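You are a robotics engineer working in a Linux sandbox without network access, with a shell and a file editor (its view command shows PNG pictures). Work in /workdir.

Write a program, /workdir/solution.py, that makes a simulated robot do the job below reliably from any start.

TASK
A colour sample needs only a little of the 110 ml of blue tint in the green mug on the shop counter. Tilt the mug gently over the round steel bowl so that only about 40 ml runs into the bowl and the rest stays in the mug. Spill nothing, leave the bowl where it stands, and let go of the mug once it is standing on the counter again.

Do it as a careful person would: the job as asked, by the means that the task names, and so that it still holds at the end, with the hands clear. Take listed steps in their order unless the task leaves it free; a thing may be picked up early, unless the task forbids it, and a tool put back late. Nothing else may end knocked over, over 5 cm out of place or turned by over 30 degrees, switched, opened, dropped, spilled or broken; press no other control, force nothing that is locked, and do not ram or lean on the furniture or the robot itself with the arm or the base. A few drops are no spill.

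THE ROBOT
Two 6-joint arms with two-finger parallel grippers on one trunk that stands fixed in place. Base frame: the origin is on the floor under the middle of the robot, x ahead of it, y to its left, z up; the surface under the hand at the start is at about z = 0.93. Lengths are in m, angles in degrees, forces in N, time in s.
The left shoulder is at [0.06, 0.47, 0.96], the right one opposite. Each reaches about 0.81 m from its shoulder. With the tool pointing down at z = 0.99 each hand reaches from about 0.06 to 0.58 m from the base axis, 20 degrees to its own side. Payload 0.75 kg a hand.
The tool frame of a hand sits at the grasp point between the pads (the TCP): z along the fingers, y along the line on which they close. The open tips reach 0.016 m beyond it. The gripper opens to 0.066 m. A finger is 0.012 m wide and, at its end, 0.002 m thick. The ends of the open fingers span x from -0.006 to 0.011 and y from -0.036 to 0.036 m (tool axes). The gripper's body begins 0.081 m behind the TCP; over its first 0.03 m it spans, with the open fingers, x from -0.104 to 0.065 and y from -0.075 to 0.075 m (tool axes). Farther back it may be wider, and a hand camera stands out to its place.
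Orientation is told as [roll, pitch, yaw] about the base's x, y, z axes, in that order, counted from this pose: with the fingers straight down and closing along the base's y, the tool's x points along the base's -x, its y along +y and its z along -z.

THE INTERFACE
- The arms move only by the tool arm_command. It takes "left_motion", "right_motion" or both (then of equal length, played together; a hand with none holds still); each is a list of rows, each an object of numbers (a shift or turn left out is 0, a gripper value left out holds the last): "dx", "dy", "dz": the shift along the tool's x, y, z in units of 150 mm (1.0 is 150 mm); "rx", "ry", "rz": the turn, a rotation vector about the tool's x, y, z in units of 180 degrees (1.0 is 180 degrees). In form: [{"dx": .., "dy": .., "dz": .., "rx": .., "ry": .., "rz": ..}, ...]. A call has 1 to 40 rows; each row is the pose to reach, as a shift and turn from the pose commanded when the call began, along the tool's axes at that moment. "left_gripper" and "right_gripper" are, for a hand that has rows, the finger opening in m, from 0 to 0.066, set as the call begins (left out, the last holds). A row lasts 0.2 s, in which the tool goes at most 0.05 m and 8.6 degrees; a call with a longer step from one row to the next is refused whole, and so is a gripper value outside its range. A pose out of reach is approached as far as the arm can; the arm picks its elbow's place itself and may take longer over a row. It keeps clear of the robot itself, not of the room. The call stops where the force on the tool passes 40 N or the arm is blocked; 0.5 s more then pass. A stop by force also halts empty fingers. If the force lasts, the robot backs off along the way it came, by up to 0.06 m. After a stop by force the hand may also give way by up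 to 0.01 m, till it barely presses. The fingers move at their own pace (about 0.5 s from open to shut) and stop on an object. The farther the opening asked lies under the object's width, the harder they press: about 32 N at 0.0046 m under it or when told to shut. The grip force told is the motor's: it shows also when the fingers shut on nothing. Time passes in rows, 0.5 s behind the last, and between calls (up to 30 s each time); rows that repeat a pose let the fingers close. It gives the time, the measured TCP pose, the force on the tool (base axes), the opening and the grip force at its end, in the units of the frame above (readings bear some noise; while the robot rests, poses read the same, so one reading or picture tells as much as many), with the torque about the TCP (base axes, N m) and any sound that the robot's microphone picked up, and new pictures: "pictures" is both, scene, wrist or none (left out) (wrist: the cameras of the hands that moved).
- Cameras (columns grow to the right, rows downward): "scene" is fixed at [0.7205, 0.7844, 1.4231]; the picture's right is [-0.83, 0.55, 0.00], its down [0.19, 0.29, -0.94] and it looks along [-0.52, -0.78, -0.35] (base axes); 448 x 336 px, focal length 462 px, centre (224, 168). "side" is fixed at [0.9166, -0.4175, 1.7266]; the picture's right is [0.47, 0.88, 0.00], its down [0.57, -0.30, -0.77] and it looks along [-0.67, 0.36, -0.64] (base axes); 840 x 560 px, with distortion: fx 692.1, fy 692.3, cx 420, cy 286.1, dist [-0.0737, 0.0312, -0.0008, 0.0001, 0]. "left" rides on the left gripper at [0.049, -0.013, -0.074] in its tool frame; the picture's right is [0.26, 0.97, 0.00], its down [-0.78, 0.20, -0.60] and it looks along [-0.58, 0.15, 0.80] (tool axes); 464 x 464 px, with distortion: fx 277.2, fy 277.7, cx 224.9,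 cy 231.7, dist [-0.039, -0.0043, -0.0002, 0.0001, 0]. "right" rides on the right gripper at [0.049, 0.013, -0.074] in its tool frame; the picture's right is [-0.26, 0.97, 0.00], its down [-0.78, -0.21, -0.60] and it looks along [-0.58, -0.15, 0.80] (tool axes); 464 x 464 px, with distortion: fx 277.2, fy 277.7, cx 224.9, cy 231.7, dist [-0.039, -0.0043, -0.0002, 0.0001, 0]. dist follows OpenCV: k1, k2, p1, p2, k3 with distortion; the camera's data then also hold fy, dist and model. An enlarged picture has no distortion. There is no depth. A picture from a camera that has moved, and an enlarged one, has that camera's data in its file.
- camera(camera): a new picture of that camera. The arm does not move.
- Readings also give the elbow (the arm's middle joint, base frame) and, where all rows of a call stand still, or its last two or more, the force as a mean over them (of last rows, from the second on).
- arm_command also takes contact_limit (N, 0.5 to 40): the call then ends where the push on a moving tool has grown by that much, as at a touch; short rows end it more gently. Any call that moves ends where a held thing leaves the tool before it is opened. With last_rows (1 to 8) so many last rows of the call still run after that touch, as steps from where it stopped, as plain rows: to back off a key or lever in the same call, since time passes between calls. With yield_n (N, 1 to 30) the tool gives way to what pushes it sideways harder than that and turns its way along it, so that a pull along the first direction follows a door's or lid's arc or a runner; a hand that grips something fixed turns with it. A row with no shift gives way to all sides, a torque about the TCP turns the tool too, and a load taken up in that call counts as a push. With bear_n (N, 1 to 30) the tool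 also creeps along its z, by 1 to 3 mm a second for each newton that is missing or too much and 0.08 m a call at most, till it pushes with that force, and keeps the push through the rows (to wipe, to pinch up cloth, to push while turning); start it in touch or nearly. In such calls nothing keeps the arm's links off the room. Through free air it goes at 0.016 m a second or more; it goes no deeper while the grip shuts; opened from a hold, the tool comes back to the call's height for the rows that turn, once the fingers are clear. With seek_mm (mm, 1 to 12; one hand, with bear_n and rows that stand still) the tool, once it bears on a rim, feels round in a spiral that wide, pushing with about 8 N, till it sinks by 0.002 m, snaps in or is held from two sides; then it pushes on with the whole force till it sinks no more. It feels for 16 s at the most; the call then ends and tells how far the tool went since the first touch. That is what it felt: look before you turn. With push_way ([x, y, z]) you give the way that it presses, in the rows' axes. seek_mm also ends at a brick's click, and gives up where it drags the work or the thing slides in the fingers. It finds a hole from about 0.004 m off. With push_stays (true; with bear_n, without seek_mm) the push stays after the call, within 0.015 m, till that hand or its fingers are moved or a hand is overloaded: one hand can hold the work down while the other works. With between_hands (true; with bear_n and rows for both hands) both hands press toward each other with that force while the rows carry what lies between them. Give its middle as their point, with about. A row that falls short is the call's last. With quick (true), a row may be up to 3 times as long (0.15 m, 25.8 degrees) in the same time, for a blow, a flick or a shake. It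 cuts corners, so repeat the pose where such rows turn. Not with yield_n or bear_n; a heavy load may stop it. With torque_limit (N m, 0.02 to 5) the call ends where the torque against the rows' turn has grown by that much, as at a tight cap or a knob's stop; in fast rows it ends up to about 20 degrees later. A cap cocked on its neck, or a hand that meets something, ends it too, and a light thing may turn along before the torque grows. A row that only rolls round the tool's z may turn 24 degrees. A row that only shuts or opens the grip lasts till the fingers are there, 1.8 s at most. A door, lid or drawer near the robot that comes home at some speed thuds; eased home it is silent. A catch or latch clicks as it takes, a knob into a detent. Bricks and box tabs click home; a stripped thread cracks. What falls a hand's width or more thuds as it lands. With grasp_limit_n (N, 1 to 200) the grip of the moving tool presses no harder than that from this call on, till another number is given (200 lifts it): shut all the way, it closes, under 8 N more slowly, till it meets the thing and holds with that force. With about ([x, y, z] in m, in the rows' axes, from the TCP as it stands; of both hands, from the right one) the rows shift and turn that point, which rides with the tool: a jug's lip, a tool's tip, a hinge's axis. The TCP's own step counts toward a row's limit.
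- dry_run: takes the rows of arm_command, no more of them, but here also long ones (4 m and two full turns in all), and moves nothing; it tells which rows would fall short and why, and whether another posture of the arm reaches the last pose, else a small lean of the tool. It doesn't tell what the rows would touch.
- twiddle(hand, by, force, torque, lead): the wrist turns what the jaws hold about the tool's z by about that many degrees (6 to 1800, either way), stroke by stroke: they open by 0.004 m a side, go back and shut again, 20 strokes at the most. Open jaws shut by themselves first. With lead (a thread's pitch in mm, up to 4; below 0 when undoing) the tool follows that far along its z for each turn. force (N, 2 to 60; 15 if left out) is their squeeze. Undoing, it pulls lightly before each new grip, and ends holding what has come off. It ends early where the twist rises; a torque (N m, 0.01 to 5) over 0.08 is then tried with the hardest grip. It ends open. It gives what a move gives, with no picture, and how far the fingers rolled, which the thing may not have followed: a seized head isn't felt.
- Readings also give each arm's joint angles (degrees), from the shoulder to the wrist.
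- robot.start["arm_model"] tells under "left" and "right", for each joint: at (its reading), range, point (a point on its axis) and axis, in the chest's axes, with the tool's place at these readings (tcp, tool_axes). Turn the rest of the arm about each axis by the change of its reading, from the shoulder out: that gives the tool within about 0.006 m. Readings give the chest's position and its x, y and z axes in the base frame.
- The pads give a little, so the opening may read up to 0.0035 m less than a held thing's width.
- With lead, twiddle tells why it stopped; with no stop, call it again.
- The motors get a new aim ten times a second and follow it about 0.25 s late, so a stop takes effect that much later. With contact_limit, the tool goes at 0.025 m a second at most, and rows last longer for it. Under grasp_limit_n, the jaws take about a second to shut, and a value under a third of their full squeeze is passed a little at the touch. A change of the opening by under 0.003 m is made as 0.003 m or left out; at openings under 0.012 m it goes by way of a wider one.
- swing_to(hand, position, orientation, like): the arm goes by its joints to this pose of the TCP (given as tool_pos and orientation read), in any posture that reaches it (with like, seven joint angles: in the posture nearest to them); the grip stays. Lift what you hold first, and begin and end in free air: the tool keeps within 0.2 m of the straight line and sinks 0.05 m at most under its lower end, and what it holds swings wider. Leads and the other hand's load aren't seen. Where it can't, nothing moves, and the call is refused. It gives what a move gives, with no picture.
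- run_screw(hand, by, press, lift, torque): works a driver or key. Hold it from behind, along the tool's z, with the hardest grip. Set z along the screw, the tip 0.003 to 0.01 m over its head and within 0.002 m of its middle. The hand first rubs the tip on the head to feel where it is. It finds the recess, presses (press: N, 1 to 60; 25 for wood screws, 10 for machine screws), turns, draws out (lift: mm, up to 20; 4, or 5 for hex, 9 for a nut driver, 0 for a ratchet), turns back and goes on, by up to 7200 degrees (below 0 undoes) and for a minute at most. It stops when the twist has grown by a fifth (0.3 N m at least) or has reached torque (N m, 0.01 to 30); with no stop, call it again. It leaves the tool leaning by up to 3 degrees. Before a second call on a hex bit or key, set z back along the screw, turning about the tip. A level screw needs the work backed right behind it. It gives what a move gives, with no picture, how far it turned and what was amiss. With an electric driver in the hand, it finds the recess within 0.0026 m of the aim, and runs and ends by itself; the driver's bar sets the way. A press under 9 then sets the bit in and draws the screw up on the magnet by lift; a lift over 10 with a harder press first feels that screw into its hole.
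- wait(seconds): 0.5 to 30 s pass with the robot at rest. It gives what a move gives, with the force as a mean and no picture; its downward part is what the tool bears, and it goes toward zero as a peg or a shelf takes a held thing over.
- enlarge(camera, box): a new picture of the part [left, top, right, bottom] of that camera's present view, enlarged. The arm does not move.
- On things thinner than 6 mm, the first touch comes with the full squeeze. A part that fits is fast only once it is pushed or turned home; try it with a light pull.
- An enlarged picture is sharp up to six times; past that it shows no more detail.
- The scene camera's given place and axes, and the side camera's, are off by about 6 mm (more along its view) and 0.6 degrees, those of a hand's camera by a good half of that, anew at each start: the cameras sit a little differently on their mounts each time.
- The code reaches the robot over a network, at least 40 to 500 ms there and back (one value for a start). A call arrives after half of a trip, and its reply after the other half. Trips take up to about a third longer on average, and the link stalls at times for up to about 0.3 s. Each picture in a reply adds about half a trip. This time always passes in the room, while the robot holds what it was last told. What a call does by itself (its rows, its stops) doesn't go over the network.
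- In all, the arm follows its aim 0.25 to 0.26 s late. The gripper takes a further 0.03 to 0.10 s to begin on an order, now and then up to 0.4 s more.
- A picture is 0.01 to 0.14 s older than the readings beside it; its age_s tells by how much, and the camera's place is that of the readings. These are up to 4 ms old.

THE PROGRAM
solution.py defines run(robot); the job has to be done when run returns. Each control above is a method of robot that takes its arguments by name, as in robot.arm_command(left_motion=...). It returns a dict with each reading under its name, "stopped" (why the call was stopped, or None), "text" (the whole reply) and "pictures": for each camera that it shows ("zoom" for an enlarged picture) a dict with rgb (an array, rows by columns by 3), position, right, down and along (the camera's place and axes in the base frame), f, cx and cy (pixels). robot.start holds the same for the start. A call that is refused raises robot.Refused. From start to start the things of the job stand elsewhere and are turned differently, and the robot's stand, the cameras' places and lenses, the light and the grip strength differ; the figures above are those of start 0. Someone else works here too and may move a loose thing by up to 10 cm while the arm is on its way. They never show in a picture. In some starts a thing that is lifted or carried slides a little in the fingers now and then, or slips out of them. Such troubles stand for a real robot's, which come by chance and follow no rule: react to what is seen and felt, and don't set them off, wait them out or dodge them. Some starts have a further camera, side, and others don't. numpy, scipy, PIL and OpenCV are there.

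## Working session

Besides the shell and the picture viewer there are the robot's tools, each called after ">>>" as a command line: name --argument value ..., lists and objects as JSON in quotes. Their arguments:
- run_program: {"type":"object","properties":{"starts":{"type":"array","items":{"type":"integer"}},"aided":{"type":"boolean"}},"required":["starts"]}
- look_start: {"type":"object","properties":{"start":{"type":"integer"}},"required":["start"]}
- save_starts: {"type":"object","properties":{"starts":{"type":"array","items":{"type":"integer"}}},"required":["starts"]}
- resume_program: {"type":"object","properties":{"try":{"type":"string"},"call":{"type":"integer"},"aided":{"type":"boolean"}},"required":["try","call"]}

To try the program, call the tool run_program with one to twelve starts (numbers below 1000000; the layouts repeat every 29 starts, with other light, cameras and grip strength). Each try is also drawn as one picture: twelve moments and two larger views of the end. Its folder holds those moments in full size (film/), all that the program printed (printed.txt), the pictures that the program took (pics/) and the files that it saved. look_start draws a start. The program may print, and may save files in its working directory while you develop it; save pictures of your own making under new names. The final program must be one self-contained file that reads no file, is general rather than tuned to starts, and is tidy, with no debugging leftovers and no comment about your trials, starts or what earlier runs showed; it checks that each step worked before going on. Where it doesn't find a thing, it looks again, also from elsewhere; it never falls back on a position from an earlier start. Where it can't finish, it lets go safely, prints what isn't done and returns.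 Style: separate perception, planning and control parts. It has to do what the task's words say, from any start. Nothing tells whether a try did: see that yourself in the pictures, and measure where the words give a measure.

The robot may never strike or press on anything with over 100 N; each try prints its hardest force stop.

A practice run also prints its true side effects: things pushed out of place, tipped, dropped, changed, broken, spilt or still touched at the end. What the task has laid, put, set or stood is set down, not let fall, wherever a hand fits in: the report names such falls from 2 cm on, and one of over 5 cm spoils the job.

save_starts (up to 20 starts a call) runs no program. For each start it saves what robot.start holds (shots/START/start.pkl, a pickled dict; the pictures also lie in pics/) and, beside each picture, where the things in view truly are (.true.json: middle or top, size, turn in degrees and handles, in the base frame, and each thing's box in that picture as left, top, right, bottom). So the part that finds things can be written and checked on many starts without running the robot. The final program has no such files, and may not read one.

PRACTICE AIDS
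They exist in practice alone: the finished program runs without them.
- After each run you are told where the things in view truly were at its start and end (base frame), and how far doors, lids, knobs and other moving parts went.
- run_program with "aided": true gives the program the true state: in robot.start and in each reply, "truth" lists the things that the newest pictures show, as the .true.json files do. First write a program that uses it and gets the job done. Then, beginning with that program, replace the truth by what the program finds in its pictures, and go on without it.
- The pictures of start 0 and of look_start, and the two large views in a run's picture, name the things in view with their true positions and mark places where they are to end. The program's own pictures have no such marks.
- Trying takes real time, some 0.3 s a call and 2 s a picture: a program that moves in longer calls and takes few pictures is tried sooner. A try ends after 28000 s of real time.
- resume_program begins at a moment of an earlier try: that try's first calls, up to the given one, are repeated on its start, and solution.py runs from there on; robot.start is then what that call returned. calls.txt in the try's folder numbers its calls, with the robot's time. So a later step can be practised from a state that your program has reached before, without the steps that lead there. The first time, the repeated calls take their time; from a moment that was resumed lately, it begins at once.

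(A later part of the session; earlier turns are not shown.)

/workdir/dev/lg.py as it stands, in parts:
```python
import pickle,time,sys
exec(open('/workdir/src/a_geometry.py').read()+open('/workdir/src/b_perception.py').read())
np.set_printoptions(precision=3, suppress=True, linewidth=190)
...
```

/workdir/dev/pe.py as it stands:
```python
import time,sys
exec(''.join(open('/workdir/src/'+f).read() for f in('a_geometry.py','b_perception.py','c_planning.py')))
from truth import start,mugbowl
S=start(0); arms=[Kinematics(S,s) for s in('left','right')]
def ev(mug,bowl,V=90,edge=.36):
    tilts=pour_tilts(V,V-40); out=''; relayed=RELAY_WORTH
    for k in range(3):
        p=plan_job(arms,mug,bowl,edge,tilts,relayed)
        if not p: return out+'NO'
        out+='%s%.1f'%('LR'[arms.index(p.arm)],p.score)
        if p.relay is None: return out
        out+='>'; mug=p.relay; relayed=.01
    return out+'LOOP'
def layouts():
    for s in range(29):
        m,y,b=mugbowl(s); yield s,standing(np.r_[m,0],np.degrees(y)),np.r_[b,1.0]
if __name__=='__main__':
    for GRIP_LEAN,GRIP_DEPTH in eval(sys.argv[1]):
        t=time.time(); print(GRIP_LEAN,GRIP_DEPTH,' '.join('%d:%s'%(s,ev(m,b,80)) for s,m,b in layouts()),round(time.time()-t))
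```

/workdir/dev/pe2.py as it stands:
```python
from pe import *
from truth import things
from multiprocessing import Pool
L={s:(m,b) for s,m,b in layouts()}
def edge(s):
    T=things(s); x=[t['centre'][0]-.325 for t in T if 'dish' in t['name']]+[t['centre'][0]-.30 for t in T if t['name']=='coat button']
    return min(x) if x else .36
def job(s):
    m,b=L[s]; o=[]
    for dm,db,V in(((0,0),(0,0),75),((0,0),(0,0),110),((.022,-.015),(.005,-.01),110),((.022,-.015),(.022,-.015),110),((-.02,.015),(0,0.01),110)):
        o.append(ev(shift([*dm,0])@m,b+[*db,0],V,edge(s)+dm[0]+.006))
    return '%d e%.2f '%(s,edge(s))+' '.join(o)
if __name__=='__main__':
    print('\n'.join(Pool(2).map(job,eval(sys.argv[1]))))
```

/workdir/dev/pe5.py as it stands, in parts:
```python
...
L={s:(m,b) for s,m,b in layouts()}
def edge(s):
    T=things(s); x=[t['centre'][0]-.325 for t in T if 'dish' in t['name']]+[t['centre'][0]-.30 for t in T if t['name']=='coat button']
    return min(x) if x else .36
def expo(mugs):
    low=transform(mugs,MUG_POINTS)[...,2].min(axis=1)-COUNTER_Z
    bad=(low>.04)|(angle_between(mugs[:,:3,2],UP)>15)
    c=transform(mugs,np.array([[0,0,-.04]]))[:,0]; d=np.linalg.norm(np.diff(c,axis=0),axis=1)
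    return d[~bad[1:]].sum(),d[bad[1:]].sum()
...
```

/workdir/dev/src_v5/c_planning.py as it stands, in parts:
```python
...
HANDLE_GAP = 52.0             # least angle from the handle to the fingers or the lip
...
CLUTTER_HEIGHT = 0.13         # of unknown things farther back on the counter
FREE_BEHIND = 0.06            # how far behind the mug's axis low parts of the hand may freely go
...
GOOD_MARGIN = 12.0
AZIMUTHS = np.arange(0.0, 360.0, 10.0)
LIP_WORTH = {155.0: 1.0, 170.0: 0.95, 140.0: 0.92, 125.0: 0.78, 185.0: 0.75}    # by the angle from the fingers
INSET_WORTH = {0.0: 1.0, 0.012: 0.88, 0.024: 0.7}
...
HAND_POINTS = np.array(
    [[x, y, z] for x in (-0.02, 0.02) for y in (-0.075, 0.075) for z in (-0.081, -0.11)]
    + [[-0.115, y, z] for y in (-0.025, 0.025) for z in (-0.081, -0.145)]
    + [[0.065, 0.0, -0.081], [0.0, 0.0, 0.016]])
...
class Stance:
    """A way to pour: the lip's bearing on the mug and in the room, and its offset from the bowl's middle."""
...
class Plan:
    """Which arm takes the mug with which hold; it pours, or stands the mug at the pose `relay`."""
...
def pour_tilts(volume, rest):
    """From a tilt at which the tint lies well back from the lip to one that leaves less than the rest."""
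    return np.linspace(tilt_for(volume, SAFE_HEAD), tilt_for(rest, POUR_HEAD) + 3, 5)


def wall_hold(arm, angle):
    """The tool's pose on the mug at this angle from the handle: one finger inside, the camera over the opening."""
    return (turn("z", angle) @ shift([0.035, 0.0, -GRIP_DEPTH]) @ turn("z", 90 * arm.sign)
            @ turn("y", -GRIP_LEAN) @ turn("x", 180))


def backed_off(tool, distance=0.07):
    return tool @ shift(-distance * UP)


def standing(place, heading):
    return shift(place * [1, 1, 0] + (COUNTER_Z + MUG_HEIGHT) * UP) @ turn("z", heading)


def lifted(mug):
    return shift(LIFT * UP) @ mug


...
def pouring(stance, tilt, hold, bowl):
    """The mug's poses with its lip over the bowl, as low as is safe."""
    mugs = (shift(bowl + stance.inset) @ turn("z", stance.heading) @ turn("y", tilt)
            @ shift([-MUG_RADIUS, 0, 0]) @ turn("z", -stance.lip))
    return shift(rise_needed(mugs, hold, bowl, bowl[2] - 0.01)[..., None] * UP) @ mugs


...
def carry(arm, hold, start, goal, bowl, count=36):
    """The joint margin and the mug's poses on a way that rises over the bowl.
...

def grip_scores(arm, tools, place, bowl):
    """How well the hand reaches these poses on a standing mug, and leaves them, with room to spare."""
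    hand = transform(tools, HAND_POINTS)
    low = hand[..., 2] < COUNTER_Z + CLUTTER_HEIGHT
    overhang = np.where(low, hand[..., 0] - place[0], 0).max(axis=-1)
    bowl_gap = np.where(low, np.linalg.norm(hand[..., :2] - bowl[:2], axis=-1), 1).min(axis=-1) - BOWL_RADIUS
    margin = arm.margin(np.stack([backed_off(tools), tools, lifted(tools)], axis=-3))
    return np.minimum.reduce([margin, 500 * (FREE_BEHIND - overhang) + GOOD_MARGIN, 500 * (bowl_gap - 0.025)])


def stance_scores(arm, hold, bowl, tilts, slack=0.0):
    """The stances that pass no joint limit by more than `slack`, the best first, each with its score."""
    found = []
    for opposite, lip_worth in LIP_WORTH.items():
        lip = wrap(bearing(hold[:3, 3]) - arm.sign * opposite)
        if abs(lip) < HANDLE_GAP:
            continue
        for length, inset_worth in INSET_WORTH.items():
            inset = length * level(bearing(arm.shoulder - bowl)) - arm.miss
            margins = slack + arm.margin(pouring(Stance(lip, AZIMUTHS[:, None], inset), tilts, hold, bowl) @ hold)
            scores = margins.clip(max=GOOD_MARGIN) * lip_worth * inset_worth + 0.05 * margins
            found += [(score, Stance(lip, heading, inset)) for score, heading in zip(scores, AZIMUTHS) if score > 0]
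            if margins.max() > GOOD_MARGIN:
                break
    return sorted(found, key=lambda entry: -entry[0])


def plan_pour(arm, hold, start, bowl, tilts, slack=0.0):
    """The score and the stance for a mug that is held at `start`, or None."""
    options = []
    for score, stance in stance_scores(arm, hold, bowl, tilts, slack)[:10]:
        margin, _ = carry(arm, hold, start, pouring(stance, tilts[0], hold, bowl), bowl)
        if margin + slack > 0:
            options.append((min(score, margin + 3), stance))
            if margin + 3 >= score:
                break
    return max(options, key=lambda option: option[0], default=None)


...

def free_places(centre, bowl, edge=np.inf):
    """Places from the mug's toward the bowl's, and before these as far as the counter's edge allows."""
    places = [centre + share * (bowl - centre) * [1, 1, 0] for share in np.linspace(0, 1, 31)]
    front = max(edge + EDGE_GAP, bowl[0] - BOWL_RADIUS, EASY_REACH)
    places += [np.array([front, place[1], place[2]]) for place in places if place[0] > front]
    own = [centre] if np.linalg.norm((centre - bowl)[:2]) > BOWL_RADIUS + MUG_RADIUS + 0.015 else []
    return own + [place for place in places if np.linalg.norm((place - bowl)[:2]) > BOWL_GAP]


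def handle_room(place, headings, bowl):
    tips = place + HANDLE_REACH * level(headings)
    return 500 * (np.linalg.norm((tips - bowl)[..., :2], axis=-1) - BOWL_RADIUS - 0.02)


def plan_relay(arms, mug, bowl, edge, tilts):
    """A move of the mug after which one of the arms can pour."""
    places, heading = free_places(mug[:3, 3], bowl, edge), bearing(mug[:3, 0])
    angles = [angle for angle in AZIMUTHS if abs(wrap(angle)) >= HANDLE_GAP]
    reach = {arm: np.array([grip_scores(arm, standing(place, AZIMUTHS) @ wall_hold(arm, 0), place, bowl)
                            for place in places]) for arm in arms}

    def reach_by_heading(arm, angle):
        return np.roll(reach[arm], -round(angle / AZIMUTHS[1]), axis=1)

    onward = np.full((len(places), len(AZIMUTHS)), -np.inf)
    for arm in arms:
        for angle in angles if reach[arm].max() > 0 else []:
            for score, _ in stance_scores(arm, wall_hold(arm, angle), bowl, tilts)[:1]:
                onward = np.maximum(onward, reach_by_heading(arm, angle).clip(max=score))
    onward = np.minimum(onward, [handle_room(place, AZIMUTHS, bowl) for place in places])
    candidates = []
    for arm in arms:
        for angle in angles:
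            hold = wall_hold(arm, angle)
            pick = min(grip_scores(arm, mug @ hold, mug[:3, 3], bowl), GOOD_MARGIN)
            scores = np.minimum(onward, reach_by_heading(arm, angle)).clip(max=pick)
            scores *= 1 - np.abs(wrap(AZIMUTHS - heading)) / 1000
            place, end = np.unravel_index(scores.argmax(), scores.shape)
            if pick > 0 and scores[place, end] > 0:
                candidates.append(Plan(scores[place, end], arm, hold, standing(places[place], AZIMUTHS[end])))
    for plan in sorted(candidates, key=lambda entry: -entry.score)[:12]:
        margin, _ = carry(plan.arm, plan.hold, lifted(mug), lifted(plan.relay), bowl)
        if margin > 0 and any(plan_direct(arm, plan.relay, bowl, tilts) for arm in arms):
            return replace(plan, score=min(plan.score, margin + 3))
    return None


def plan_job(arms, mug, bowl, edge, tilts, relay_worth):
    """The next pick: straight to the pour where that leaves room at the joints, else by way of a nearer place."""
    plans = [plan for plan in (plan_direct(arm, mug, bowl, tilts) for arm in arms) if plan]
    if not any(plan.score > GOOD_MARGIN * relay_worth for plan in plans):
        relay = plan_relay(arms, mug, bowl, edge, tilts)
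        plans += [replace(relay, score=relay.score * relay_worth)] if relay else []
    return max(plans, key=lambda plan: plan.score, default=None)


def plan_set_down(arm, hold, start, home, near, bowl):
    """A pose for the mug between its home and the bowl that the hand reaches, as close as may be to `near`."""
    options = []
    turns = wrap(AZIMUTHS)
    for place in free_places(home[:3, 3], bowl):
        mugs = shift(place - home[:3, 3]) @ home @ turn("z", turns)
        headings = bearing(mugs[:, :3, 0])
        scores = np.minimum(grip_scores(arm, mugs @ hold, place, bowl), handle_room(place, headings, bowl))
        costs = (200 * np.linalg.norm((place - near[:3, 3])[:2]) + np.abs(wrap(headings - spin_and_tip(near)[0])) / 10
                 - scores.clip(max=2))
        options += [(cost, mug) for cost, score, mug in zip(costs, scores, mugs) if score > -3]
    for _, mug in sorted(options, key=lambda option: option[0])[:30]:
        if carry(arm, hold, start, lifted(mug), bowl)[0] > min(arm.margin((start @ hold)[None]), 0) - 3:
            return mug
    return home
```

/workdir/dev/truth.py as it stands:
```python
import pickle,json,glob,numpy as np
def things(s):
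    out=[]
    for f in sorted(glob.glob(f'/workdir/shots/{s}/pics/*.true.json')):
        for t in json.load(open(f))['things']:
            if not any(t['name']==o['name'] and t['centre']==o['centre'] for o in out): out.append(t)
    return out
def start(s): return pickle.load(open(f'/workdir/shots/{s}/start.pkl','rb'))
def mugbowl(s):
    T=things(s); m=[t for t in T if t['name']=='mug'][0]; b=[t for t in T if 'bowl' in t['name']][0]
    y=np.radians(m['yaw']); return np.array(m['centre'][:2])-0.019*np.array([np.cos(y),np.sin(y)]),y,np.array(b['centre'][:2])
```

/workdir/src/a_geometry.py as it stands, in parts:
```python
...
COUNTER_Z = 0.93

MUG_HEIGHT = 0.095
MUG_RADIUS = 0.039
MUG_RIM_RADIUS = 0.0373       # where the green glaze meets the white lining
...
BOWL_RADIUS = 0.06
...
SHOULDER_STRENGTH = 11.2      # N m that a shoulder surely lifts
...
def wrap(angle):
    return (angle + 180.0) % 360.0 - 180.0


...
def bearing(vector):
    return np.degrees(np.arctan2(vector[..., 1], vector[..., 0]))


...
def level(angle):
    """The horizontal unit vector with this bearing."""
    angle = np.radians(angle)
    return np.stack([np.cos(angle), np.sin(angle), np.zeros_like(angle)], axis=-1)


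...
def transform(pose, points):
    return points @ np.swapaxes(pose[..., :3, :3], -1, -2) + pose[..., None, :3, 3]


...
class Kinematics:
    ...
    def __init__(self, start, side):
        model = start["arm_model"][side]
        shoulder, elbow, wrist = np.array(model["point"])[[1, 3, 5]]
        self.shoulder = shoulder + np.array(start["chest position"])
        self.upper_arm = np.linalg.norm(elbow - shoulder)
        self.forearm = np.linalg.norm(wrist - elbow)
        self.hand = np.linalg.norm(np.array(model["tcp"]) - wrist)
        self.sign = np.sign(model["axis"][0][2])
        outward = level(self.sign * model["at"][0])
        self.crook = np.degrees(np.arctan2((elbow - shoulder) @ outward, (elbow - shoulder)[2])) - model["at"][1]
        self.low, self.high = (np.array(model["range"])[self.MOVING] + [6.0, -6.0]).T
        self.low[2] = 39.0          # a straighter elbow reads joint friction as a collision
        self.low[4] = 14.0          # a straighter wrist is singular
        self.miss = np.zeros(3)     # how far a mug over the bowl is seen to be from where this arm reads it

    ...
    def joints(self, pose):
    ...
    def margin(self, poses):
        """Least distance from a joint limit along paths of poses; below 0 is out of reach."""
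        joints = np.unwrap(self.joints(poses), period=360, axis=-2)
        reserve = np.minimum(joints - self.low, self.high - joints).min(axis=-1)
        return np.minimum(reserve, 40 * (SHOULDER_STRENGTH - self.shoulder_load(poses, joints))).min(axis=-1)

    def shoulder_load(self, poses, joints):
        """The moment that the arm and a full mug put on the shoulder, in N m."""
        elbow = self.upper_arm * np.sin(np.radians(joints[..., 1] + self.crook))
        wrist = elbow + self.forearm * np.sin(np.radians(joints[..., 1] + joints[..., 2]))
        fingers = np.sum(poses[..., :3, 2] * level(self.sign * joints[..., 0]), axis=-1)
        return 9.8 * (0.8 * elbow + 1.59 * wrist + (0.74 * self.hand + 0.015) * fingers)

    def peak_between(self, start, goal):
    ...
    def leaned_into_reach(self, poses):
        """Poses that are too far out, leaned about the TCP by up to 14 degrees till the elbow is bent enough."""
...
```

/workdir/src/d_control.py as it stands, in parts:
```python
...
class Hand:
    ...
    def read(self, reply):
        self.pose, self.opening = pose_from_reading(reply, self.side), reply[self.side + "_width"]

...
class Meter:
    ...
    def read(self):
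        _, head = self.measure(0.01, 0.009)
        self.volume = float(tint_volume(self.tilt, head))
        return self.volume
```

```bash
cd /workdir; cp -r src dev/src_v6; python3 - <<'E'
p='/workdir/src/c_planning.py'; s=open(p).read()
s=s.replace('''    low = hand[..., 2] < COUNTER_Z + CLUTTER_HEIGHT
    overhang = np.where(low, hand[..., 0] - place[0], 0).max(axis=-1)
    bowl_gap = np.where(low, np.linalg.norm(hand[..., :2] - bowl[:2], axis=-1), 1).min(axis=-1) - BOWL_RADIUS
    margin = arm.margin(np.stack([backed_off(tools), tools, lifted(tools)], axis=-3))
    return np.minimum.reduce([margin, 500 * (FREE_BEHIND - overhang) + GOOD_MARGIN, 500 * (bowl_gap - 0.025)])
''','''    overhang = np.where(hand[..., 2] < COUNTER_Z + CLUTTER_HEIGHT, hand[..., 0] - place[0], 0).max(axis=-1)
    margin = arm.margin(np.stack([backed_off(tools), tools, lifted(tools)], axis=-3))
    return np.minimum(margin, 500 * (FREE_BEHIND - overhang) + GOOD_MARGIN)
''')
s=s.replace("def grip_scores(arm, tools, place, bowl):","def grip_scores(arm, tools, place, bowl=None):")
s=s.replace('''def stance_scores(arm, hold, bowl, tilts, slack=0.0):
    """The stances that pass no joint limit by more than `slack`, the best first, each with its score."""
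    found = []
''','''def stance_scores(arm, hold, start, bowl, tilts, slack=0.0):
    """The stances that pass no joint limit by more than `slack`, the best first, each with its score."""
    found = []
    side_worth = 1 - np.maximum(np.abs(wrap(AZIMUTHS - bearing(bowl - start[:3, 3]))) - 50, 0) / 250
''')
s=s.replace("* lip_worth * inset_worth + 0.05 * margins","* lip_worth * inset_worth * side_worth + 0.02 * margins")
s=s.replace('''            if margins.max() > GOOD_MARGIN:
                break
''','')
s=s.replace("stance_scores(arm, hold, bowl, tilts, slack)[:10]","stance_scores(arm, hold, start, bowl, tilts, slack)[:20]")
s=s.replace("stance_scores(arm, wall_hold(arm, angle), bowl, tilts)","stance_scores(arm, wall_hold(arm, angle), mug, bowl, tilts)")
open(p,'w').write(s)
E
cd dev; time python3 pe5.py "range(29)"
```

```text
 0 L 5.4 lip 125 hd 180 in24 low 158 risky 181  || relay 12.0 [0.38 0.03] > R 3.4 lip 140 hd 240 in 0 low  21 risky 152
 1 L 4.0 lip 125 hd 160 in24 low 165 risky 195  || relay 12.0 [0.39 0.02] > R 4.9 lip 155 hd 250 in 0 low  41 risky  99
 2 L 9.9 lip 140 hd 190 in 0 low  78 risky 166  || relay 10.2 [0.39 0.17] > L 9.4 lip 140 hd 180 in 0 low  61 risky 199
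 3 L10.2 lip 140 hd 180 in 0 low  59 risky 183  || relay 10.2 [0.46 0.13] > L10.2 lip 140 hd 180 in 0 low  60 risky 181
 4 --------------------------------------------  || relay 11.7 [0.37 0.  ] > R12.3 lip 155 hd 250 in 0 low  59 risky 102
 5 L12.0 lip 155 hd 220 in 0 low 217 risky 156  || relay 12.0 [0.39 0.4 ] > L12.0 lip 155 hd 220 in 0 low 217 risky 156
 6 L11.6 lip 155 hd 210 in 0 low 148 risky 172  || relay 11.7 [0.36 0.28] > L11.6 lip 155 hd 210 in 0 low 148 risky 172
 7 --------------------------------------------  || relay  5.4 [0.42 0.17] > L 5.0 lip 125 hd 170 in24 low 124 risky 176
 8 --------------------------------------------  || relay 12.0 [0.35 0.  ] > R12.9 lip 155 hd 250 in 0 low  93 risky 102
 9 L 9.2 lip 140 hd 190 in 0 low 147 risky 169  || relay 10.0 [0.45 0.27] > L10.1 lip 140 hd 190 in 0 low 147 risky 169
10 L11.9 lip 155 hd 210 in 0 low 140 risky 156  || relay 11.9 [0.34 0.24] > L11.9 lip 155 hd 210 in 0 low 138 risky 157
11 L10.7 lip 140 hd 180 in 0 low 145 risky 155  || relay 10.6 [0.49 0.18] > L10.7 lip 140 hd 180 in 0 low 145 risky 155
12 L 8.2 lip 140 hd 180 in12 low 186 risky 178  || relay 10.0 [0.37 0.04] > L 6.7 lip 125 hd 180 in12 low  11 risky 198
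13 L12.3 lip 155 hd 200 in 0 low  35 risky 110  || relay 12.0 [0.39 0.07] > L12.3 lip 155 hd 200 in 0 low  35 risky 110
14 L12.5 lip 155 hd 220 in 0 low 224 risky 114  || relay 11.9 [0.37 0.36] > L12.5 lip 155 hd 220 in 0 low 224 risky 115
15 L10.7 lip 140 hd 200 in 0 low 172 risky 143  || relay 10.7 [0.43 0.26] > L10.7 lip 140 hd 200 in 0 low 172 risky 143
16 --------------------------------------------  || relay 11.9 [ 0.31 -0.01] > R 0.5 lip 155 hd 250 in 0 low  65 risky 104
17 L 8.5 lip 125 hd 180 in 0 low 127 risky 208  || relay 11.7 [0.33 0.06] > L 7.2 lip 155 hd 120 in 0 low  17 risky 240
18 L10.0 lip 140 hd 170 in 0 low 107 risky 154  || relay 10.9 [0.37 0.12] > L 9.6 lip 140 hd 180 in 0 low  58 risky 191
19 L 7.1 lip 125 hd 180 in12 low  94 risky 171  || relay  7.1 [0.46 0.18] > L 7.1 lip 125 hd 180 in12 low  95 risky 171
20 --------------------------------------------  || relay 12.0 [0.39 0.02] > R 4.1 lip 155 hd 240 in 0 low 109 risky 124
21 --------------------------------------------
22 L10.0 lip 140 hd 180 in 0 low 123 risky 187  || relay 11.6 [0.34 0.04] > L10.0 lip 140 hd 180 in 0 low  24 risky 174
23 L 1.5 lip 125 hd 170 in24 low 126 risky 166  || relay 11.9 [0.38 0.03] > R 4.3 lip 140 hd 250 in 0 low  23 risky 143
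24 L12.1 lip 155 hd 210 in 0 low 144 risky 117  || relay 12.0 [0.45 0.26] > L12.1 lip 155 hd 210 in 0 low 144 risky 117
25 L 8.2 lip 140 hd 170 in12 low 246 risky 213  || relay 12.0 [0.37 0.03] > R10.2 lip 140 hd 180 in 0 low  25 risky 190
26 --------------------------------------------  || relay 11.7 [ 0.38 -0.01] > R12.7 lip 155 hd 240 in 0 low  24 risky 159
27 --------------------------------------------  || relay 12.0 [0.37 0.04] > R 3.0 lip 155 hd 240 in 0 low  57 risky 127
28 L11.1 lip 140 hd 200 in 0 low  64 risky 122  || relay 11.3 [0.49 0.16] > L10.9 lip 140 hd 190 in 0 low  68 risky 134
real	0m19.623s
user	0m36.590s
sys	0m0.129s
```

```bash
cd /workdir/dev; cat > pe6.py <<'E'
from pe5 import *
np.set_printoptions(precision=1,suppress=True,linewidth=200)
s=int(sys.argv[1]); m,b=L[s]; t=pour_tilts(95,55); R=arms[1]; p=np.array([*eval(sys.argv[2]),1.025])
print(R.low,R.high)
g=grip_scores(R,standing(p,AZIMUTHS)@wall_hold(R,0),p,b); hold=wall_hold(R,180)
for d in AZIMUTHS[g>0]:
    mug=standing(p,d-180); print('fingers',d,'grip %.0f'%g[int(d/10)],R.joints(mug@hold))
    o=[]
    for sc,st in stance_scores(R,hold,mug,b,t):
        mg,mugs=carry(R,hold,lifted(mug),pouring(st,t[0],hold,b),b)
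        J=np.unwrap(R.joints(R.leaned_into_reach(mugs@hold)),period=360,axis=0); M=np.minimum(J-R.low,R.high-J); k=np.unravel_index(M.argmin(),M.shape)
        if mg>0: o.append((min(sc,mg+3),'   sc%.1f carry %.1f (step %d joint %d) lip %.0f hd %.0f in%.0f risky %.0f'%(sc,mg,*k,wrap(st.lip-180),st.heading,1e3*np.linalg.norm(st.inset),1e3*expo(mugs)[1])))
    for a in sorted(o,reverse=True)[:3]: print(a[1])
E
python3 pe6.py 0 .38,.03;
```

```text
[-169.  -98.   39. -169.   14. -169.] [169.  64. 172. 169. 120. 169.]
fingers 280.0 grip 7 [  61.4   33.3   54.4  -19.    77.5 -126.9]
   sc7.1 carry 3.0 (step 4 joint 2) lip -125 hd 160 in0 risky 220
   sc6.0 carry 3.0 (step 5 joint 2) lip -125 hd 140 in0 risky 229
   sc7.4 carry 3.0 (step 7 joint 2) lip -125 hd 180 in0 risky 208
fingers 290.0 grip 13 [  59.8   31.7   57.1  -15.8   72.9 -138. ]
   sc6.4 carry 3.0 (step 5 joint 2) lip -125 hd 160 in12 risky 232
   sc7.4 carry 3.0 (step 7 joint 2) lip -125 hd 180 in0 risky 207
   sc7.3 carry 3.0 (step 6 joint 2) lip -125 hd 170 in0 risky 224
fingers 300.0 grip 14 [  58.1   31.    58.3  -11.8   69.6 -149.9]
   sc7.4 carry 6.3 (step 5 joint 2) lip -125 hd 180 in0 risky 214
   sc7.3 carry 5.4 (step 5 joint 2) lip -125 hd 170 in0 risky 221
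   sc7.1 carry 5.3 (step 5 joint 2) lip -125 hd 160 in0 risky 227
fingers 310.0 grip 6 [  56.3   31.1   58.2   -7.1   67.7 -162.3]
   sc7.4 carry 4.6 (step 5 joint 5) lip -125 hd 180 in0 risky 216
   sc7.3 carry 4.3 (step 6 joint 2) lip -125 hd 170 in0 risky 215
   sc7.1 carry 6.0 (step 0 joint 5) lip -125 hd 160 in0 risky 229
fingers 340.0 grip 4 [ 51.7  36.3  49.2   7.7  71.7 160.8]
   sc9.9 carry 3.6 (step 0 joint 2) lip -125 hd 260 in0 risky 131
   sc9.8 carry 3.6 (step 0 joint 2) lip -125 hd 240 in0 risky 149
   sc9.7 carry 3.6 (step 0 joint 2) lip -125 hd 270 in0 risky 121
```

```bash
cd /workdir; python3 - <<'E'
p='/workdir/src/c_planning.py'; s=open(p).read()
a=s.index('def grip_scores('); b=s.index('def free_places(')
s=s[:a]+'''def grip_scores(arm, tools, place):
    """How well the hand reaches these poses on a standing mug, and leaves them, with room to spare."""
    hand = transform(tools, HAND_POINTS)
    overhang = np.where(hand[..., 2] < COUNTER_Z + CLUTTER_HEIGHT, hand[..., 0] - place[0], 0).max(axis=-1)
    margin = arm.margin(np.stack([backed_off(tools), tools, lifted(tools)], axis=-3))
    return np.minimum(margin, 500 * (FREE_BEHIND - overhang) + GOOD_MARGIN)


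def stance_scores(arm, hold, start, bowl, tilts):
    """The stances within reach, the best first, each with its score and the wrist's roll in it.

    Pouring from the side on which the mug stands scores best, as the mug then need not pass over the bowl.
    """
    side_worth = np.interp(np.abs(wrap(AZIMUTHS - bearing(bowl - start[:3, 3]))), [50, 180], [1.0, 0.5])
    found = []
    for opposite, lip_worth in LIP_WORTH.items():
        lip = wrap(bearing(hold[:3, 3]) - arm.sign * opposite)
        for length, inset_worth in INSET_WORTH.items() if abs(lip) >= HANDLE_GAP else []:
            inset = length * level(bearing(arm.shoulder - bowl)) - arm.miss
            tools = pouring(Stance(lip, AZIMUTHS[:, None], inset), tilts, hold, bowl) @ hold
            margins = arm.margin(tools)
            scores = margins.clip(max=GOOD_MARGIN) * lip_worth * inset_worth * side_worth + 0.02 * margins
            found += [(score, roll, Stance(lip, heading, inset))
                      for score, roll, heading in zip(scores, arm.roll(tools[:, 0]), AZIMUTHS) if score > 0]
    return sorted(found, key=lambda entry: -entry[0])


def plan_pour(arm, hold, start, bowl, tilts):
    """The score and the stance for a mug that is held at `start`, or None."""
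    stances = [(score, stance) for score, roll, stance in stance_scores(arm, hold, start, bowl, tilts)
               if abs(roll - arm.roll(start @ hold)) < 180]
    options = []
    for score, stance in stances[:10]:
        margin, _ = carry(arm, hold, start, pouring(stance, tilts[0], hold, bowl), bowl)
        if margin > 0:
            options.append((min(score, margin + CARRY_BONUS), stance))
            if margin + CARRY_BONUS >= score:
                break
    return max(options, key=lambda option: option[0], default=None)


def plan_direct(arm, mug, bowl, tilts):
    holds = wall_hold(arm, GRIP_ANGLES)
    scores = grip_scores(arm, mug @ holds, mug[:3, 3])
    best = None
    for index in np.argsort(-scores):
        if scores[index] <= 0 or (best and best.score > min(scores[index], GOOD_MARGIN) - 0.5):
            break
        pour = plan_pour(arm, holds[index], lifted(mug), bowl, tilts)
        if pour and (not best or min(scores[index], pour[0]) > best.score):
            best = Plan(min(scores[index], pour[0]), arm, holds[index])
    return best


'''+s[b:]
a=s.index('def plan_relay('); b=s.index('def plan_job(')
s=s[:a]+'''def plan_relay(arms, mug, bowl, edge, tilts):
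    """A move of the mug after which one of the arms can pour."""
    places, heading = np.array(free_places(mug[:3, 3], bowl, edge)), bearing(mug[:3, 0])
    ends = np.array([standing(place, AZIMUTHS) for place in places])
    onward = np.full(ends.shape[:2], -np.inf)
    legs = []
    for arm in arms:
        tools = ends @ wall_hold(arm, 0)
        tables = np.array([[grip_scores(arm, row, place) for row, place in zip(tools, places)], arm.roll(tools)])
        for angle in GRIP_ANGLES if tables[0].max() > 0 else []:
            hold, (reach, rolls) = wall_hold(arm, angle), np.roll(tables, -round(angle / AZIMUTHS[1]), axis=2)
            for score, roll, _ in stance_scores(arm, hold, mug, bowl, tilts):
                onward = np.maximum(onward, reach.clip(max=score) * (np.abs(rolls - roll) < 180))
            legs.append((arm, hold, reach.clip(max=grip_scores(arm, mug @ hold, mug[:3, 3]))))
    onward = np.minimum(onward, [handle_room(place, AZIMUTHS, bowl) for place in places])
    candidates = []
    for arm, hold, reach in legs:
        scores = np.minimum(onward, reach) * (1 - np.abs(wrap(AZIMUTHS - heading)) / 1000)
        candidates.append(Plan(scores.max(), arm, hold, ends[np.unravel_index(scores.argmax(), scores.shape)]))
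    for plan in sorted(candidates, key=lambda entry: -entry.score)[:12]:
        margin, _ = carry(plan.arm, plan.hold, lifted(mug), lifted(plan.relay), bowl)
        if min(plan.score, margin) > 0 and any(plan_direct(arm, plan.relay, bowl, tilts) for arm in arms):
            return replace(plan, score=min(plan.score, margin + CARRY_BONUS))
    return None


'''+s[b:]
s=s.replace("grip_scores(arm, mugs @ hold, place, bowl)","grip_scores(arm, mugs @ hold, place)")
s=s.replace('''LIP_WORTH =''','''GRIP_ANGLES = AZIMUTHS[np.abs(wrap(AZIMUTHS)) >= HANDLE_GAP]
CARRY_BONUS = 3.0             # a joint that is near its limit only in passing counts less
LIP_WORTH =''')
open(p,'w').write(s)
p='/workdir/src/a_geometry.py'; s=open(p).read()
s=s.replace('''        return np.minimum(reserve, 40 * (SHOULDER_STRENGTH - self.shoulder_load(poses, joints))).min(axis=-1)
''','''        strength = 30 * (SHOULDER_STRENGTH - self.shoulder_load(poses, joints))
        return np.minimum(reserve, strength).min(axis=-1) + self.slack
''')
s=s.replace('''        """The moment that the arm and a full mug put on the shoulder, in N m."""''','''        """The moment that the arm and the mug put on the shoulder, in N m."""''')
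s=s.replace('''        return 9.8 * (0.8 * elbow + 1.59 * wrist + (0.74 * self.hand + 0.015) * fingers)
''','''        return 9.8 * (0.8 * elbow + 0.85 * wrist + (0.3 + self.load) * (wrist + (self.hand + 0.02) * fingers))

    def roll(self, pose):
        return self.joints(pose)[..., 5]
''')
s=s.replace('''        self.miss = np.zeros(3)''','''        self.slack = 0.0            # how much of the reserve in these limits may be used up
        self.load = MUG_MASS        # in kg
        self.miss = np.zeros(3)''')
s=s.replace('''MUG_HEIGHT = 0.095
''','''MUG_MASS = 0.33
MUG_HEIGHT = 0.095
''')
open(p,'w').write(s)
p='/workdir/dev/pe5.py'; s=open(p).read()
s=s.replace("m,b=L[s]; t=","\n    for a in arms: a.load=.33+V/1e3\n    m,b=L[s]; t=").replace("\n    \n","\n")
open(p,'w').write(s)
E
cd dev; time python3 pe5.py "range(29)"
```

```text
 0 L 5.5 lip 125 hd 180 in24 low 158 risky 181  || relay  9.4 [0.38 0.03] > R 7.5 lip 125 hd 180 in 0 low  19 risky 208
 1 L 4.4 lip 125 hd 160 in24 low 165 risky 195  || relay 12.9 [0.37 0.02] > R 9.5 lip 140 hd 180 in 0 low  23 risky 201
 2 L10.0 lip 140 hd 190 in 0 low  78 risky 166  || relay 10.2 [0.39 0.17] > L 9.5 lip 140 hd 180 in 0 low  61 risky 199
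 3 L10.2 lip 140 hd 180 in 0 low  59 risky 183  || relay 10.2 [0.46 0.13] > L10.2 lip 140 hd 180 in 0 low  60 risky 181
 4 --------------------------------------------  || relay 11.9 [0.37 0.  ] > R12.3 lip 155 hd 250 in 0 low  59 risky 102
 5 L12.0 lip 155 hd 220 in 0 low 217 risky 156  || relay 12.0 [0.39 0.4 ] > L12.0 lip 155 hd 220 in 0 low 217 risky 156
 6 L11.6 lip 155 hd 210 in 0 low 148 risky 172  || relay 11.8 [0.36 0.21] > L11.6 lip 155 hd 210 in 0 low  99 risky 163
 7 --------------------------------------------  || relay  5.6 [0.42 0.17] > L 5.2 lip 125 hd 170 in24 low 124 risky 176
 8 --------------------------------------------  || relay 12.8 [0.35 0.  ] > R12.9 lip 155 hd 250 in 0 low  93 risky 102
 9 L 9.2 lip 140 hd 190 in 0 low 147 risky 169  || relay 10.1 [0.45 0.27] > L10.1 lip 140 hd 190 in 0 low 147 risky 169
10 L11.9 lip 155 hd 210 in 0 low 140 risky 156  || relay 11.9 [0.34 0.22] > L11.9 lip 155 hd 210 in 0 low 122 risky 156
11 L10.7 lip 140 hd 180 in 0 low 145 risky 155  || relay 10.7 [0.49 0.18] > L10.7 lip 140 hd 180 in 0 low 145 risky 155
12 L 8.3 lip 140 hd 180 in12 low 186 risky 178  || relay  9.4 [0.37 0.04] > R 7.7 lip 140 hd 170 in12 low  18 risky 212
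13 L12.3 lip 155 hd 200 in 0 low  35 risky 110  || relay 12.3 [0.39 0.07] > L12.3 lip 155 hd 200 in 0 low  35 risky 110
14 L12.5 lip 155 hd 220 in 0 low 224 risky 114  || relay 12.4 [0.37 0.36] > L12.5 lip 155 hd 220 in 0 low 224 risky 115
15 L10.7 lip 140 hd 200 in 0 low 172 risky 143  || relay 10.7 [0.43 0.26] > L10.7 lip 140 hd 200 in 0 low 172 risky 143
16 --------------------------------------------  || relay 12.7 [ 0.31 -0.01] > R 0.5 lip 155 hd 250 in 0 low  65 risky 104
17 L 8.5 lip 125 hd 180 in 0 low 127 risky 208  || relay 12.5 [0.33 0.05] > R10.3 lip 140 hd 190 in 0 low  19 risky 178
18 L10.1 lip 140 hd 170 in 0 low 107 risky 154  || relay 10.9 [0.37 0.12] > L 9.7 lip 140 hd 180 in 0 low  58 risky 191
19 L 7.2 lip 125 hd 180 in12 low  90 risky 187  || relay  7.2 [0.46 0.18] > L 7.2 lip 125 hd 180 in12 low  90 risky 187
20 --------------------------------------------  || relay 12.5 [0.39 0.02] > R 8.6 lip 140 hd 170 in 0 low  80 risky 214
21 --------------------------------------------  || relay  6.8 [0.42 0.02] > R 6.0 lip 155 hd 140 in 0 low   8 risky 236
22 L10.1 lip 140 hd 180 in 0 low 123 risky 187  || relay 12.4 [0.34 0.04] > L10.1 lip 140 hd 180 in 0 low  24 risky 174
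23 L 2.6 lip 125 hd 170 in24 low 108 risky 169  || relay 12.1 [0.38 0.02] > R 8.0 lip 140 hd 160 in 0 low  17 risky 221
24 L12.1 lip 155 hd 210 in 0 low 144 risky 117  || relay 12.1 [0.45 0.26] > L12.1 lip 155 hd 210 in 0 low 144 risky 117
25 L 8.3 lip 140 hd 170 in12 low 246 risky 213  || relay 12.9 [0.37 0.03] > R10.3 lip 140 hd 180 in 0 low  34 risky 181
26 --------------------------------------------  || relay 12.4 [ 0.38 -0.01] > R12.7 lip 155 hd 240 in 0 low  30 risky 153
27 L 1.1 lip 125 hd 160 in24 low 141 risky 164  || relay 12.7 [0.37 0.02] > R 9.0 lip 140 hd 170 in 0 low  22 risky 219
28 L11.1 lip 140 hd 200 in 0 low  64 risky 122  || relay 11.3 [0.49 0.16] > L11.0 lip 140 hd 190 in 0 low  68 risky 134
real	0m14.511s
user	0m26.006s
sys	0m0.402s
```

```bash
cd /workdir/dev; sed -i 's/,p,b); hold/,p); hold/; s/for sc,st in stance_scores/for sc,rl,st in stance_scores/; s/if mg>0: o.append/if abs(rl-R.roll(mug@hold))<180: o.append/' pe6.py; python3 pe6.py 16 .31,-.01
```

```text
[-169.  -98.   39. -169.   14. -169.] [169.  64. 172. 169. 120. 169.]
fingers 0.0 grip 12 [ 53.   23.6  70.4  15.4  67.2 139.4]
   sc10.2 carry 26.8 (step 0 joint 2) lip -125 hd 250 in0 risky 102
   sc10.1 carry 26.8 (step 0 joint 2) lip -125 hd 260 in0 risky 99
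   sc10.0 carry 26.8 (step 0 joint 2) lip -125 hd 240 in0 risky 106
fingers 10.0 grip 0 [ 52.3  26.8  65.3  18.4  72.1 129. ]
   sc10.2 carry 21.5 (step 0 joint 2) lip -125 hd 250 in0 risky 102
   sc10.1 carry 21.5 (step 0 joint 2) lip -125 hd 260 in0 risky 100
   sc10.0 carry 21.5 (step 0 joint 2) lip -125 hd 240 in0 risky 106
fingers 240.0 grip 4 [ 71.   29.   61.7 -23.6  93.8 -79.7]
   sc8.7 carry 15.2 (step 35 joint 4) lip -125 hd 190 in0 risky 183
   sc8.6 carry 17.5 (step 0 joint 2) lip -125 hd 180 in0 risky 201
   sc8.3 carry 17.5 (step 0 joint 2) lip -125 hd 170 in0 risky 209
fingers 250.0 grip 14 [ 70.4  25.6  67.3 -24.   87.6 -88.5]
   sc8.7 carry 15.2 (step 35 joint 4) lip -125 hd 190 in0 risky 186
   sc8.6 carry 23.6 (step 0 joint 2) lip -125 hd 180 in0 risky 191
   sc8.3 carry 23.6 (step 0 joint 2) lip -125 hd 170 in0 risky 209
fingers 260.0 grip 22 [ 69.5  22.6  72.  -23.9  81.5 -97.7]
   sc8.7 carry 15.2 (step 35 joint 4) lip -125 hd 190 in0 risky 186
   sc8.6 carry 28.6 (step 0 joint 2) lip -125 hd 180 in0 risky 194
   sc8.3 carry 28.6 (step 0 joint 2) lip -125 hd 170 in0 risky 209
fingers 270.0 grip 28 [  68.3   20.1   75.9  -22.9   75.8 -107.6]
   sc8.7 carry 15.2 (step 35 joint 4) lip -125 hd 190 in0 risky 186
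   sc8.6 carry 30.9 (step 35 joint 4) lip -125 hd 180 in0 risky 194
   sc8.3 carry 32.6 (step 0 joint 2) lip -125 hd 170 in0 risky 200
fingers 280.0 grip 33 [  66.8   18.1   78.9  -21.2   70.6 -118.3]
   sc8.7 carry 15.2 (step 35 joint 4) lip -125 hd 190 in0 risky 187
   sc8.6 carry 30.9 (step 35 joint 4) lip -125 hd 180 in0 risky 192
   sc8.3 carry 35.7 (step 0 joint 2) lip -125 hd 170 in0 risky 199
fingers 290.0 grip 33 [  65.1   16.7   81.   -18.4   66.  -129.8]
   sc8.7 carry 15.2 (step 35 joint 4) lip -125 hd 190 in0 risky 178
   sc8.6 carry 25.9 (step 14 joint 5) lip -125 hd 180 in0 risky 193
   sc8.3 carry 29.6 (step 12 joint 5) lip -125 hd 170 in0 risky 209
fingers 300.0 grip 25 [  63.1   15.9   82.2  -14.5   62.2 -142.3]
   sc8.7 carry 14.0 (step 15 joint 5) lip -125 hd 190 in0 risky 181
   sc8.6 carry 18.3 (step 13 joint 5) lip -125 hd 180 in0 risky 195
   sc8.3 carry 21.5 (step 11 joint 5) lip -125 hd 170 in0 risky 199
fingers 310.0 grip 13 [  61.1   15.7   82.5   -9.8   59.6 -155.6]
   sc8.7 carry 6.0 (step 13 joint 5) lip -125 hd 190 in0 risky 180
   sc8.6 carry 9.5 (step 11 joint 5) lip -125 hd 180 in0 risky 196
   sc8.3 carry 12.5 (step 0 joint 5) lip -125 hd 170 in0 risky 201
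fingers 340.0 grip 5 [ 55.5  18.8  77.9   6.7  60.2 163.4]
   sc9.8 carry 5.0 (step 0 joint 5) lip -125 hd 280 in0 risky 101
   sc9.8 carry 5.0 (step 0 joint 5) lip -125 hd 230 in0 risky 109
   sc9.7 carry 5.0 (step 0 joint 5) lip -125 hd 290 in0 risky 105
fingers 350.0 grip 17 [ 54.1  21.   74.6  11.5  63.1 150.9]
   sc10.2 carry 17.1 (step 0 joint 5) lip -125 hd 250 in0 risky 102
   sc10.1 carry 17.1 (step 0 joint 5) lip -125 hd 260 in0 risky 99
   sc10.0 carry 17.1 (step 0 joint 5) lip -125 hd 240 in0 risky 106
```

```bash
cd /workdir/dev; cat > pe7.py <<'E'
from pe5 import *
np.set_printoptions(precision=1,suppress=True,linewidth=200)
s=int(sys.argv[1]); m,b=L[s]; t=pour_tilts(95,55); R=arms[1]
r=plan_relay(arms,m,b,edge(s)+.006,t); mug=r.relay; print(bearing(m[:3,0]),bearing(mug[:3,0]),mug[:3,3])
for a in arms:
  for an in GRIP_ANGLES:
    hold=wall_hold(a,an); g=grip_scores(a,mug@hold,mug[:3,3])
    if g>0:
        ss=[x for x in stance_scores(a,hold,mug,b,t) if abs(x[1]-a.roll(mug@hold))<180]
        print(a.sign,an,round(float(g),1),[(round(float(sc),1),int(st.heading),round(float(carry(a,hold,lifted(mug),pouring(st,t[0],hold,b),b)[0]),1)) for sc,_,st in ss[:5]])
E
python3 pe7.py 16
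```

```text
-42.0 -40.00000000000002 [0.3 0.  1. ]
-1.0 60.0 4.9 []
-1.0 90.0 12.3 [(1.6, 150, 3.0)]
-1.0 100.0 25.1 [(1.7, 150, 4.1)]
-1.0 110.0 33.0 [(1.6, 150, 3.0)]
-1.0 120.0 30.4 [(1.6, 150, 3.0)]
-1.0 130.0 25.3 [(1.7, 150, 3.0)]
-1.0 140.0 18.8 [(1.6, 150, 3.0)]
-1.0 150.0 10.3 [(1.6, 150, 3.0)]
1.0 290.0 6.9 [(12.9, 250, -27.6), (12.8, 240, -20.8), (12.7, 260, -27.6), (12.6, 230, -16.7), (12.6, 270, -27.6)]
1.0 300.0 16.0 [(12.9, 250, -27.6), (12.8, 240, -27.6), (12.7, 260, -27.6), (12.6, 230, -27.6), (12.6, 270, -27.6)]
```

```bash
cd /workdir; python3 - <<'E'
p='/workdir/src/c_planning.py'; s=open(p).read()
s=s.replace("arm.roll(start @ hold)) < 180]","arm.roll(start @ hold)) < MOST_ROLL]").replace("(np.abs(rolls - roll) < 180)","(np.abs(rolls - roll) < MOST_ROLL)")
s=s.replace('''LIP_WORTH =''','''MOST_ROLL = 110.0             # of the wrist, from the pick to the pour
LIP_WORTH =''')
open(p,'w').write(s)
E
cd dev; time python3 pe5.py "[0,1,4,7,8,16,19,20,21,23,26,27]"; python3 - <<'E'
p='/workdir/dev/pe.py'; s=open(p).read()
s=s.replace('''        p=plan_job(arms,mug,bowl,edge,tilts,relayed)
        if not p: return out+'NO'
''','''        for slack in (0,3,6):
            for a in arms: a.slack=slack; a.load=.33+V/1e3
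            p=plan_job(arms,mug,bowl,edge,tilts,relayed)
            if p: break
            out+='!'
        if not p: return out+'NO'
''')
open(p,'w').write(s)
E
time python3 pe2.py "range(29)"
```

```text
 0 L 5.5 lip 125 hd 180 in24 low 158 risky 181  || relay  9.4 [0.38 0.03] > R 7.5 lip 125 hd 180 in 0 low  19 risky 208
 1 L 4.4 lip 125 hd 160 in24 low 165 risky 195  || relay 12.2 [ 0.37 -0.  ] > R12.9 lip 155 hd 250 in 0 low  15 risky 128
 4 --------------------------------------------  || relay 11.9 [0.37 0.  ] > R12.3 lip 155 hd 250 in 0 low  59 risky 102
 7 --------------------------------------------  || relay  5.6 [0.42 0.17] > L 5.2 lip 125 hd 170 in24 low 124 risky 176
 8 --------------------------------------------  || relay 12.8 [ 0.35 -0.02] > R12.8 lip 155 hd 240 in 0 low  55 risky 117
16 --------------------------------------------  || relay 12.9 [ 0.31 -0.07] > R10.1 lip 155 hd 170 in 0 low   8 risky 204
19 L 7.2 lip 125 hd 180 in12 low  90 risky 187  || relay  7.2 [0.46 0.18] > L 7.2 lip 125 hd 180 in12 low  90 risky 187
20 --------------------------------------------  || relay  8.5 [0.39 0.03] > R 8.6 lip 140 hd 170 in 0 low  82 risky 220
21 --------------------------------------------  || relay  6.8 [0.42 0.02] > R 6.0 lip 155 hd 140 in 0 low   8 risky 236
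23 L 2.6 lip 125 hd 170 in24 low 108 risky 169  || relay  9.8 [0.38 0.04] > R 7.7 lip 140 hd 180 in12 low  25 risky 208
26 --------------------------------------------  || relay 12.4 [ 0.38 -0.01] > R12.7 lip 155 hd 240 in 0 low  30 risky 153
27 L 1.1 lip 125 hd 160 in24 low 141 risky 164  || relay 10.5 [0.37 0.04] > R 9.2 lip 140 hd 180 in 0 low  42 risky 206
0 e0.26 L6.7 L6.1>R7.5 L6.1>R7.5 L5.9>R7.4 L5.5
1 e0.26 L8.0>R12.8 L8.0>R12.8 L6.3>R9.5 L6.2>R9.2 L6.5>R10.1
2 e0.26 L10.9 L9.5 L9.5 L8.7 L10.0
3 e0.31 L10.4 L9.1 L7.6 L6.3>R6.0 L10.1
4 e0.26 L7.8>R12.3 L7.8>R12.3 L8.0>R12.6 L8.2>R12.9 L7.2>R12.0
5 e0.26 L12.0 L12.0 L11.2 L10.6 L11.8
6 e0.26 L11.8 L10.6 L10.6 L10.2 L11.7
7 e0.36 L4.7>L6.7 L2.1>L2.9 !L0.5>!L0.7 !L1.5>!R2.3 L5.8
8 e0.26 L8.2>R12.7 L8.4>R12.9 L8.4>R12.9 L8.4>R13.0 L8.4>R13.0
9 e0.26 L9.2 L9.2 L5.8>L8.5 L5.3 L10.0
10 e0.26 L12.0 L11.5 L11.6 L10.6 L11.8
11 e0.31 L11.1 L10.6 L9.5 L7.7 L10.6
12 e0.31 L9.4 L7.0 L6.1>R8.1 L6.1>R7.8 L8.4
13 e0.26 L12.4 L12.3 L11.5 L10.7 L12.3
14 e0.26 L12.5 L12.5 L12.4 L12.3 L12.5
15 e0.31 L11.5 L10.7 L10.5 L10.2 L10.6
16 e0.26 L8.3>R10.6 L8.3>R9.9 L8.3>R10.1 L8.2>R12.9 L8.2>R12.8
17 e0.26 L10.1 L8.5 L8.5 L8.1 L8.6
18 e0.31 L11.0 L8.0 L6.1>L8.2 L7.1>R6.0 L10.7
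19 e0.31 L9.4 L7.1 L5.8 L1.7 L7.5
20 e0.31 L5.7>R9.0 L5.5>R8.6 L5.6>R8.6 L5.3>R8.2 L5.5>R8.5
21 e0.36 L4.4>R6.0 L4.4>R6.0 L0.6>R0.9 L3.5>R5.4 L6.0>R6.0
22 e0.26 L10.4 L10.0 L9.4 L8.8 L10.2
23 e0.26 L6.6>R8.0 L6.4>R7.5 L6.4>R8.5 L6.2>R7.5 L6.3>R7.4
24 e0.26 L12.2 L12.1 L11.1 L10.8 L11.9
25 e0.26 L8.6 L6.7>R10.3 L8.4>R12.9 L3.9>R13.0 L8.4>R12.9
26 e0.31 L8.1>R12.8 L8.0>R12.7 L8.0>R12.7 L8.1>R11.8 L8.0>R9.8
27 e0.31 L7.2>R9.2 L6.8>R9.2 !L1.6>R1.6 !L1.6>R2.1 L6.7>R9.1
28 e0.31 L11.4 L10.9 L9.8 L9.0 L11.0
real	0m6.195s
user	0m11.349s
sys	0m0.136s

real	0m42.630s
user	1m13.207s
sys	0m0.754s
```

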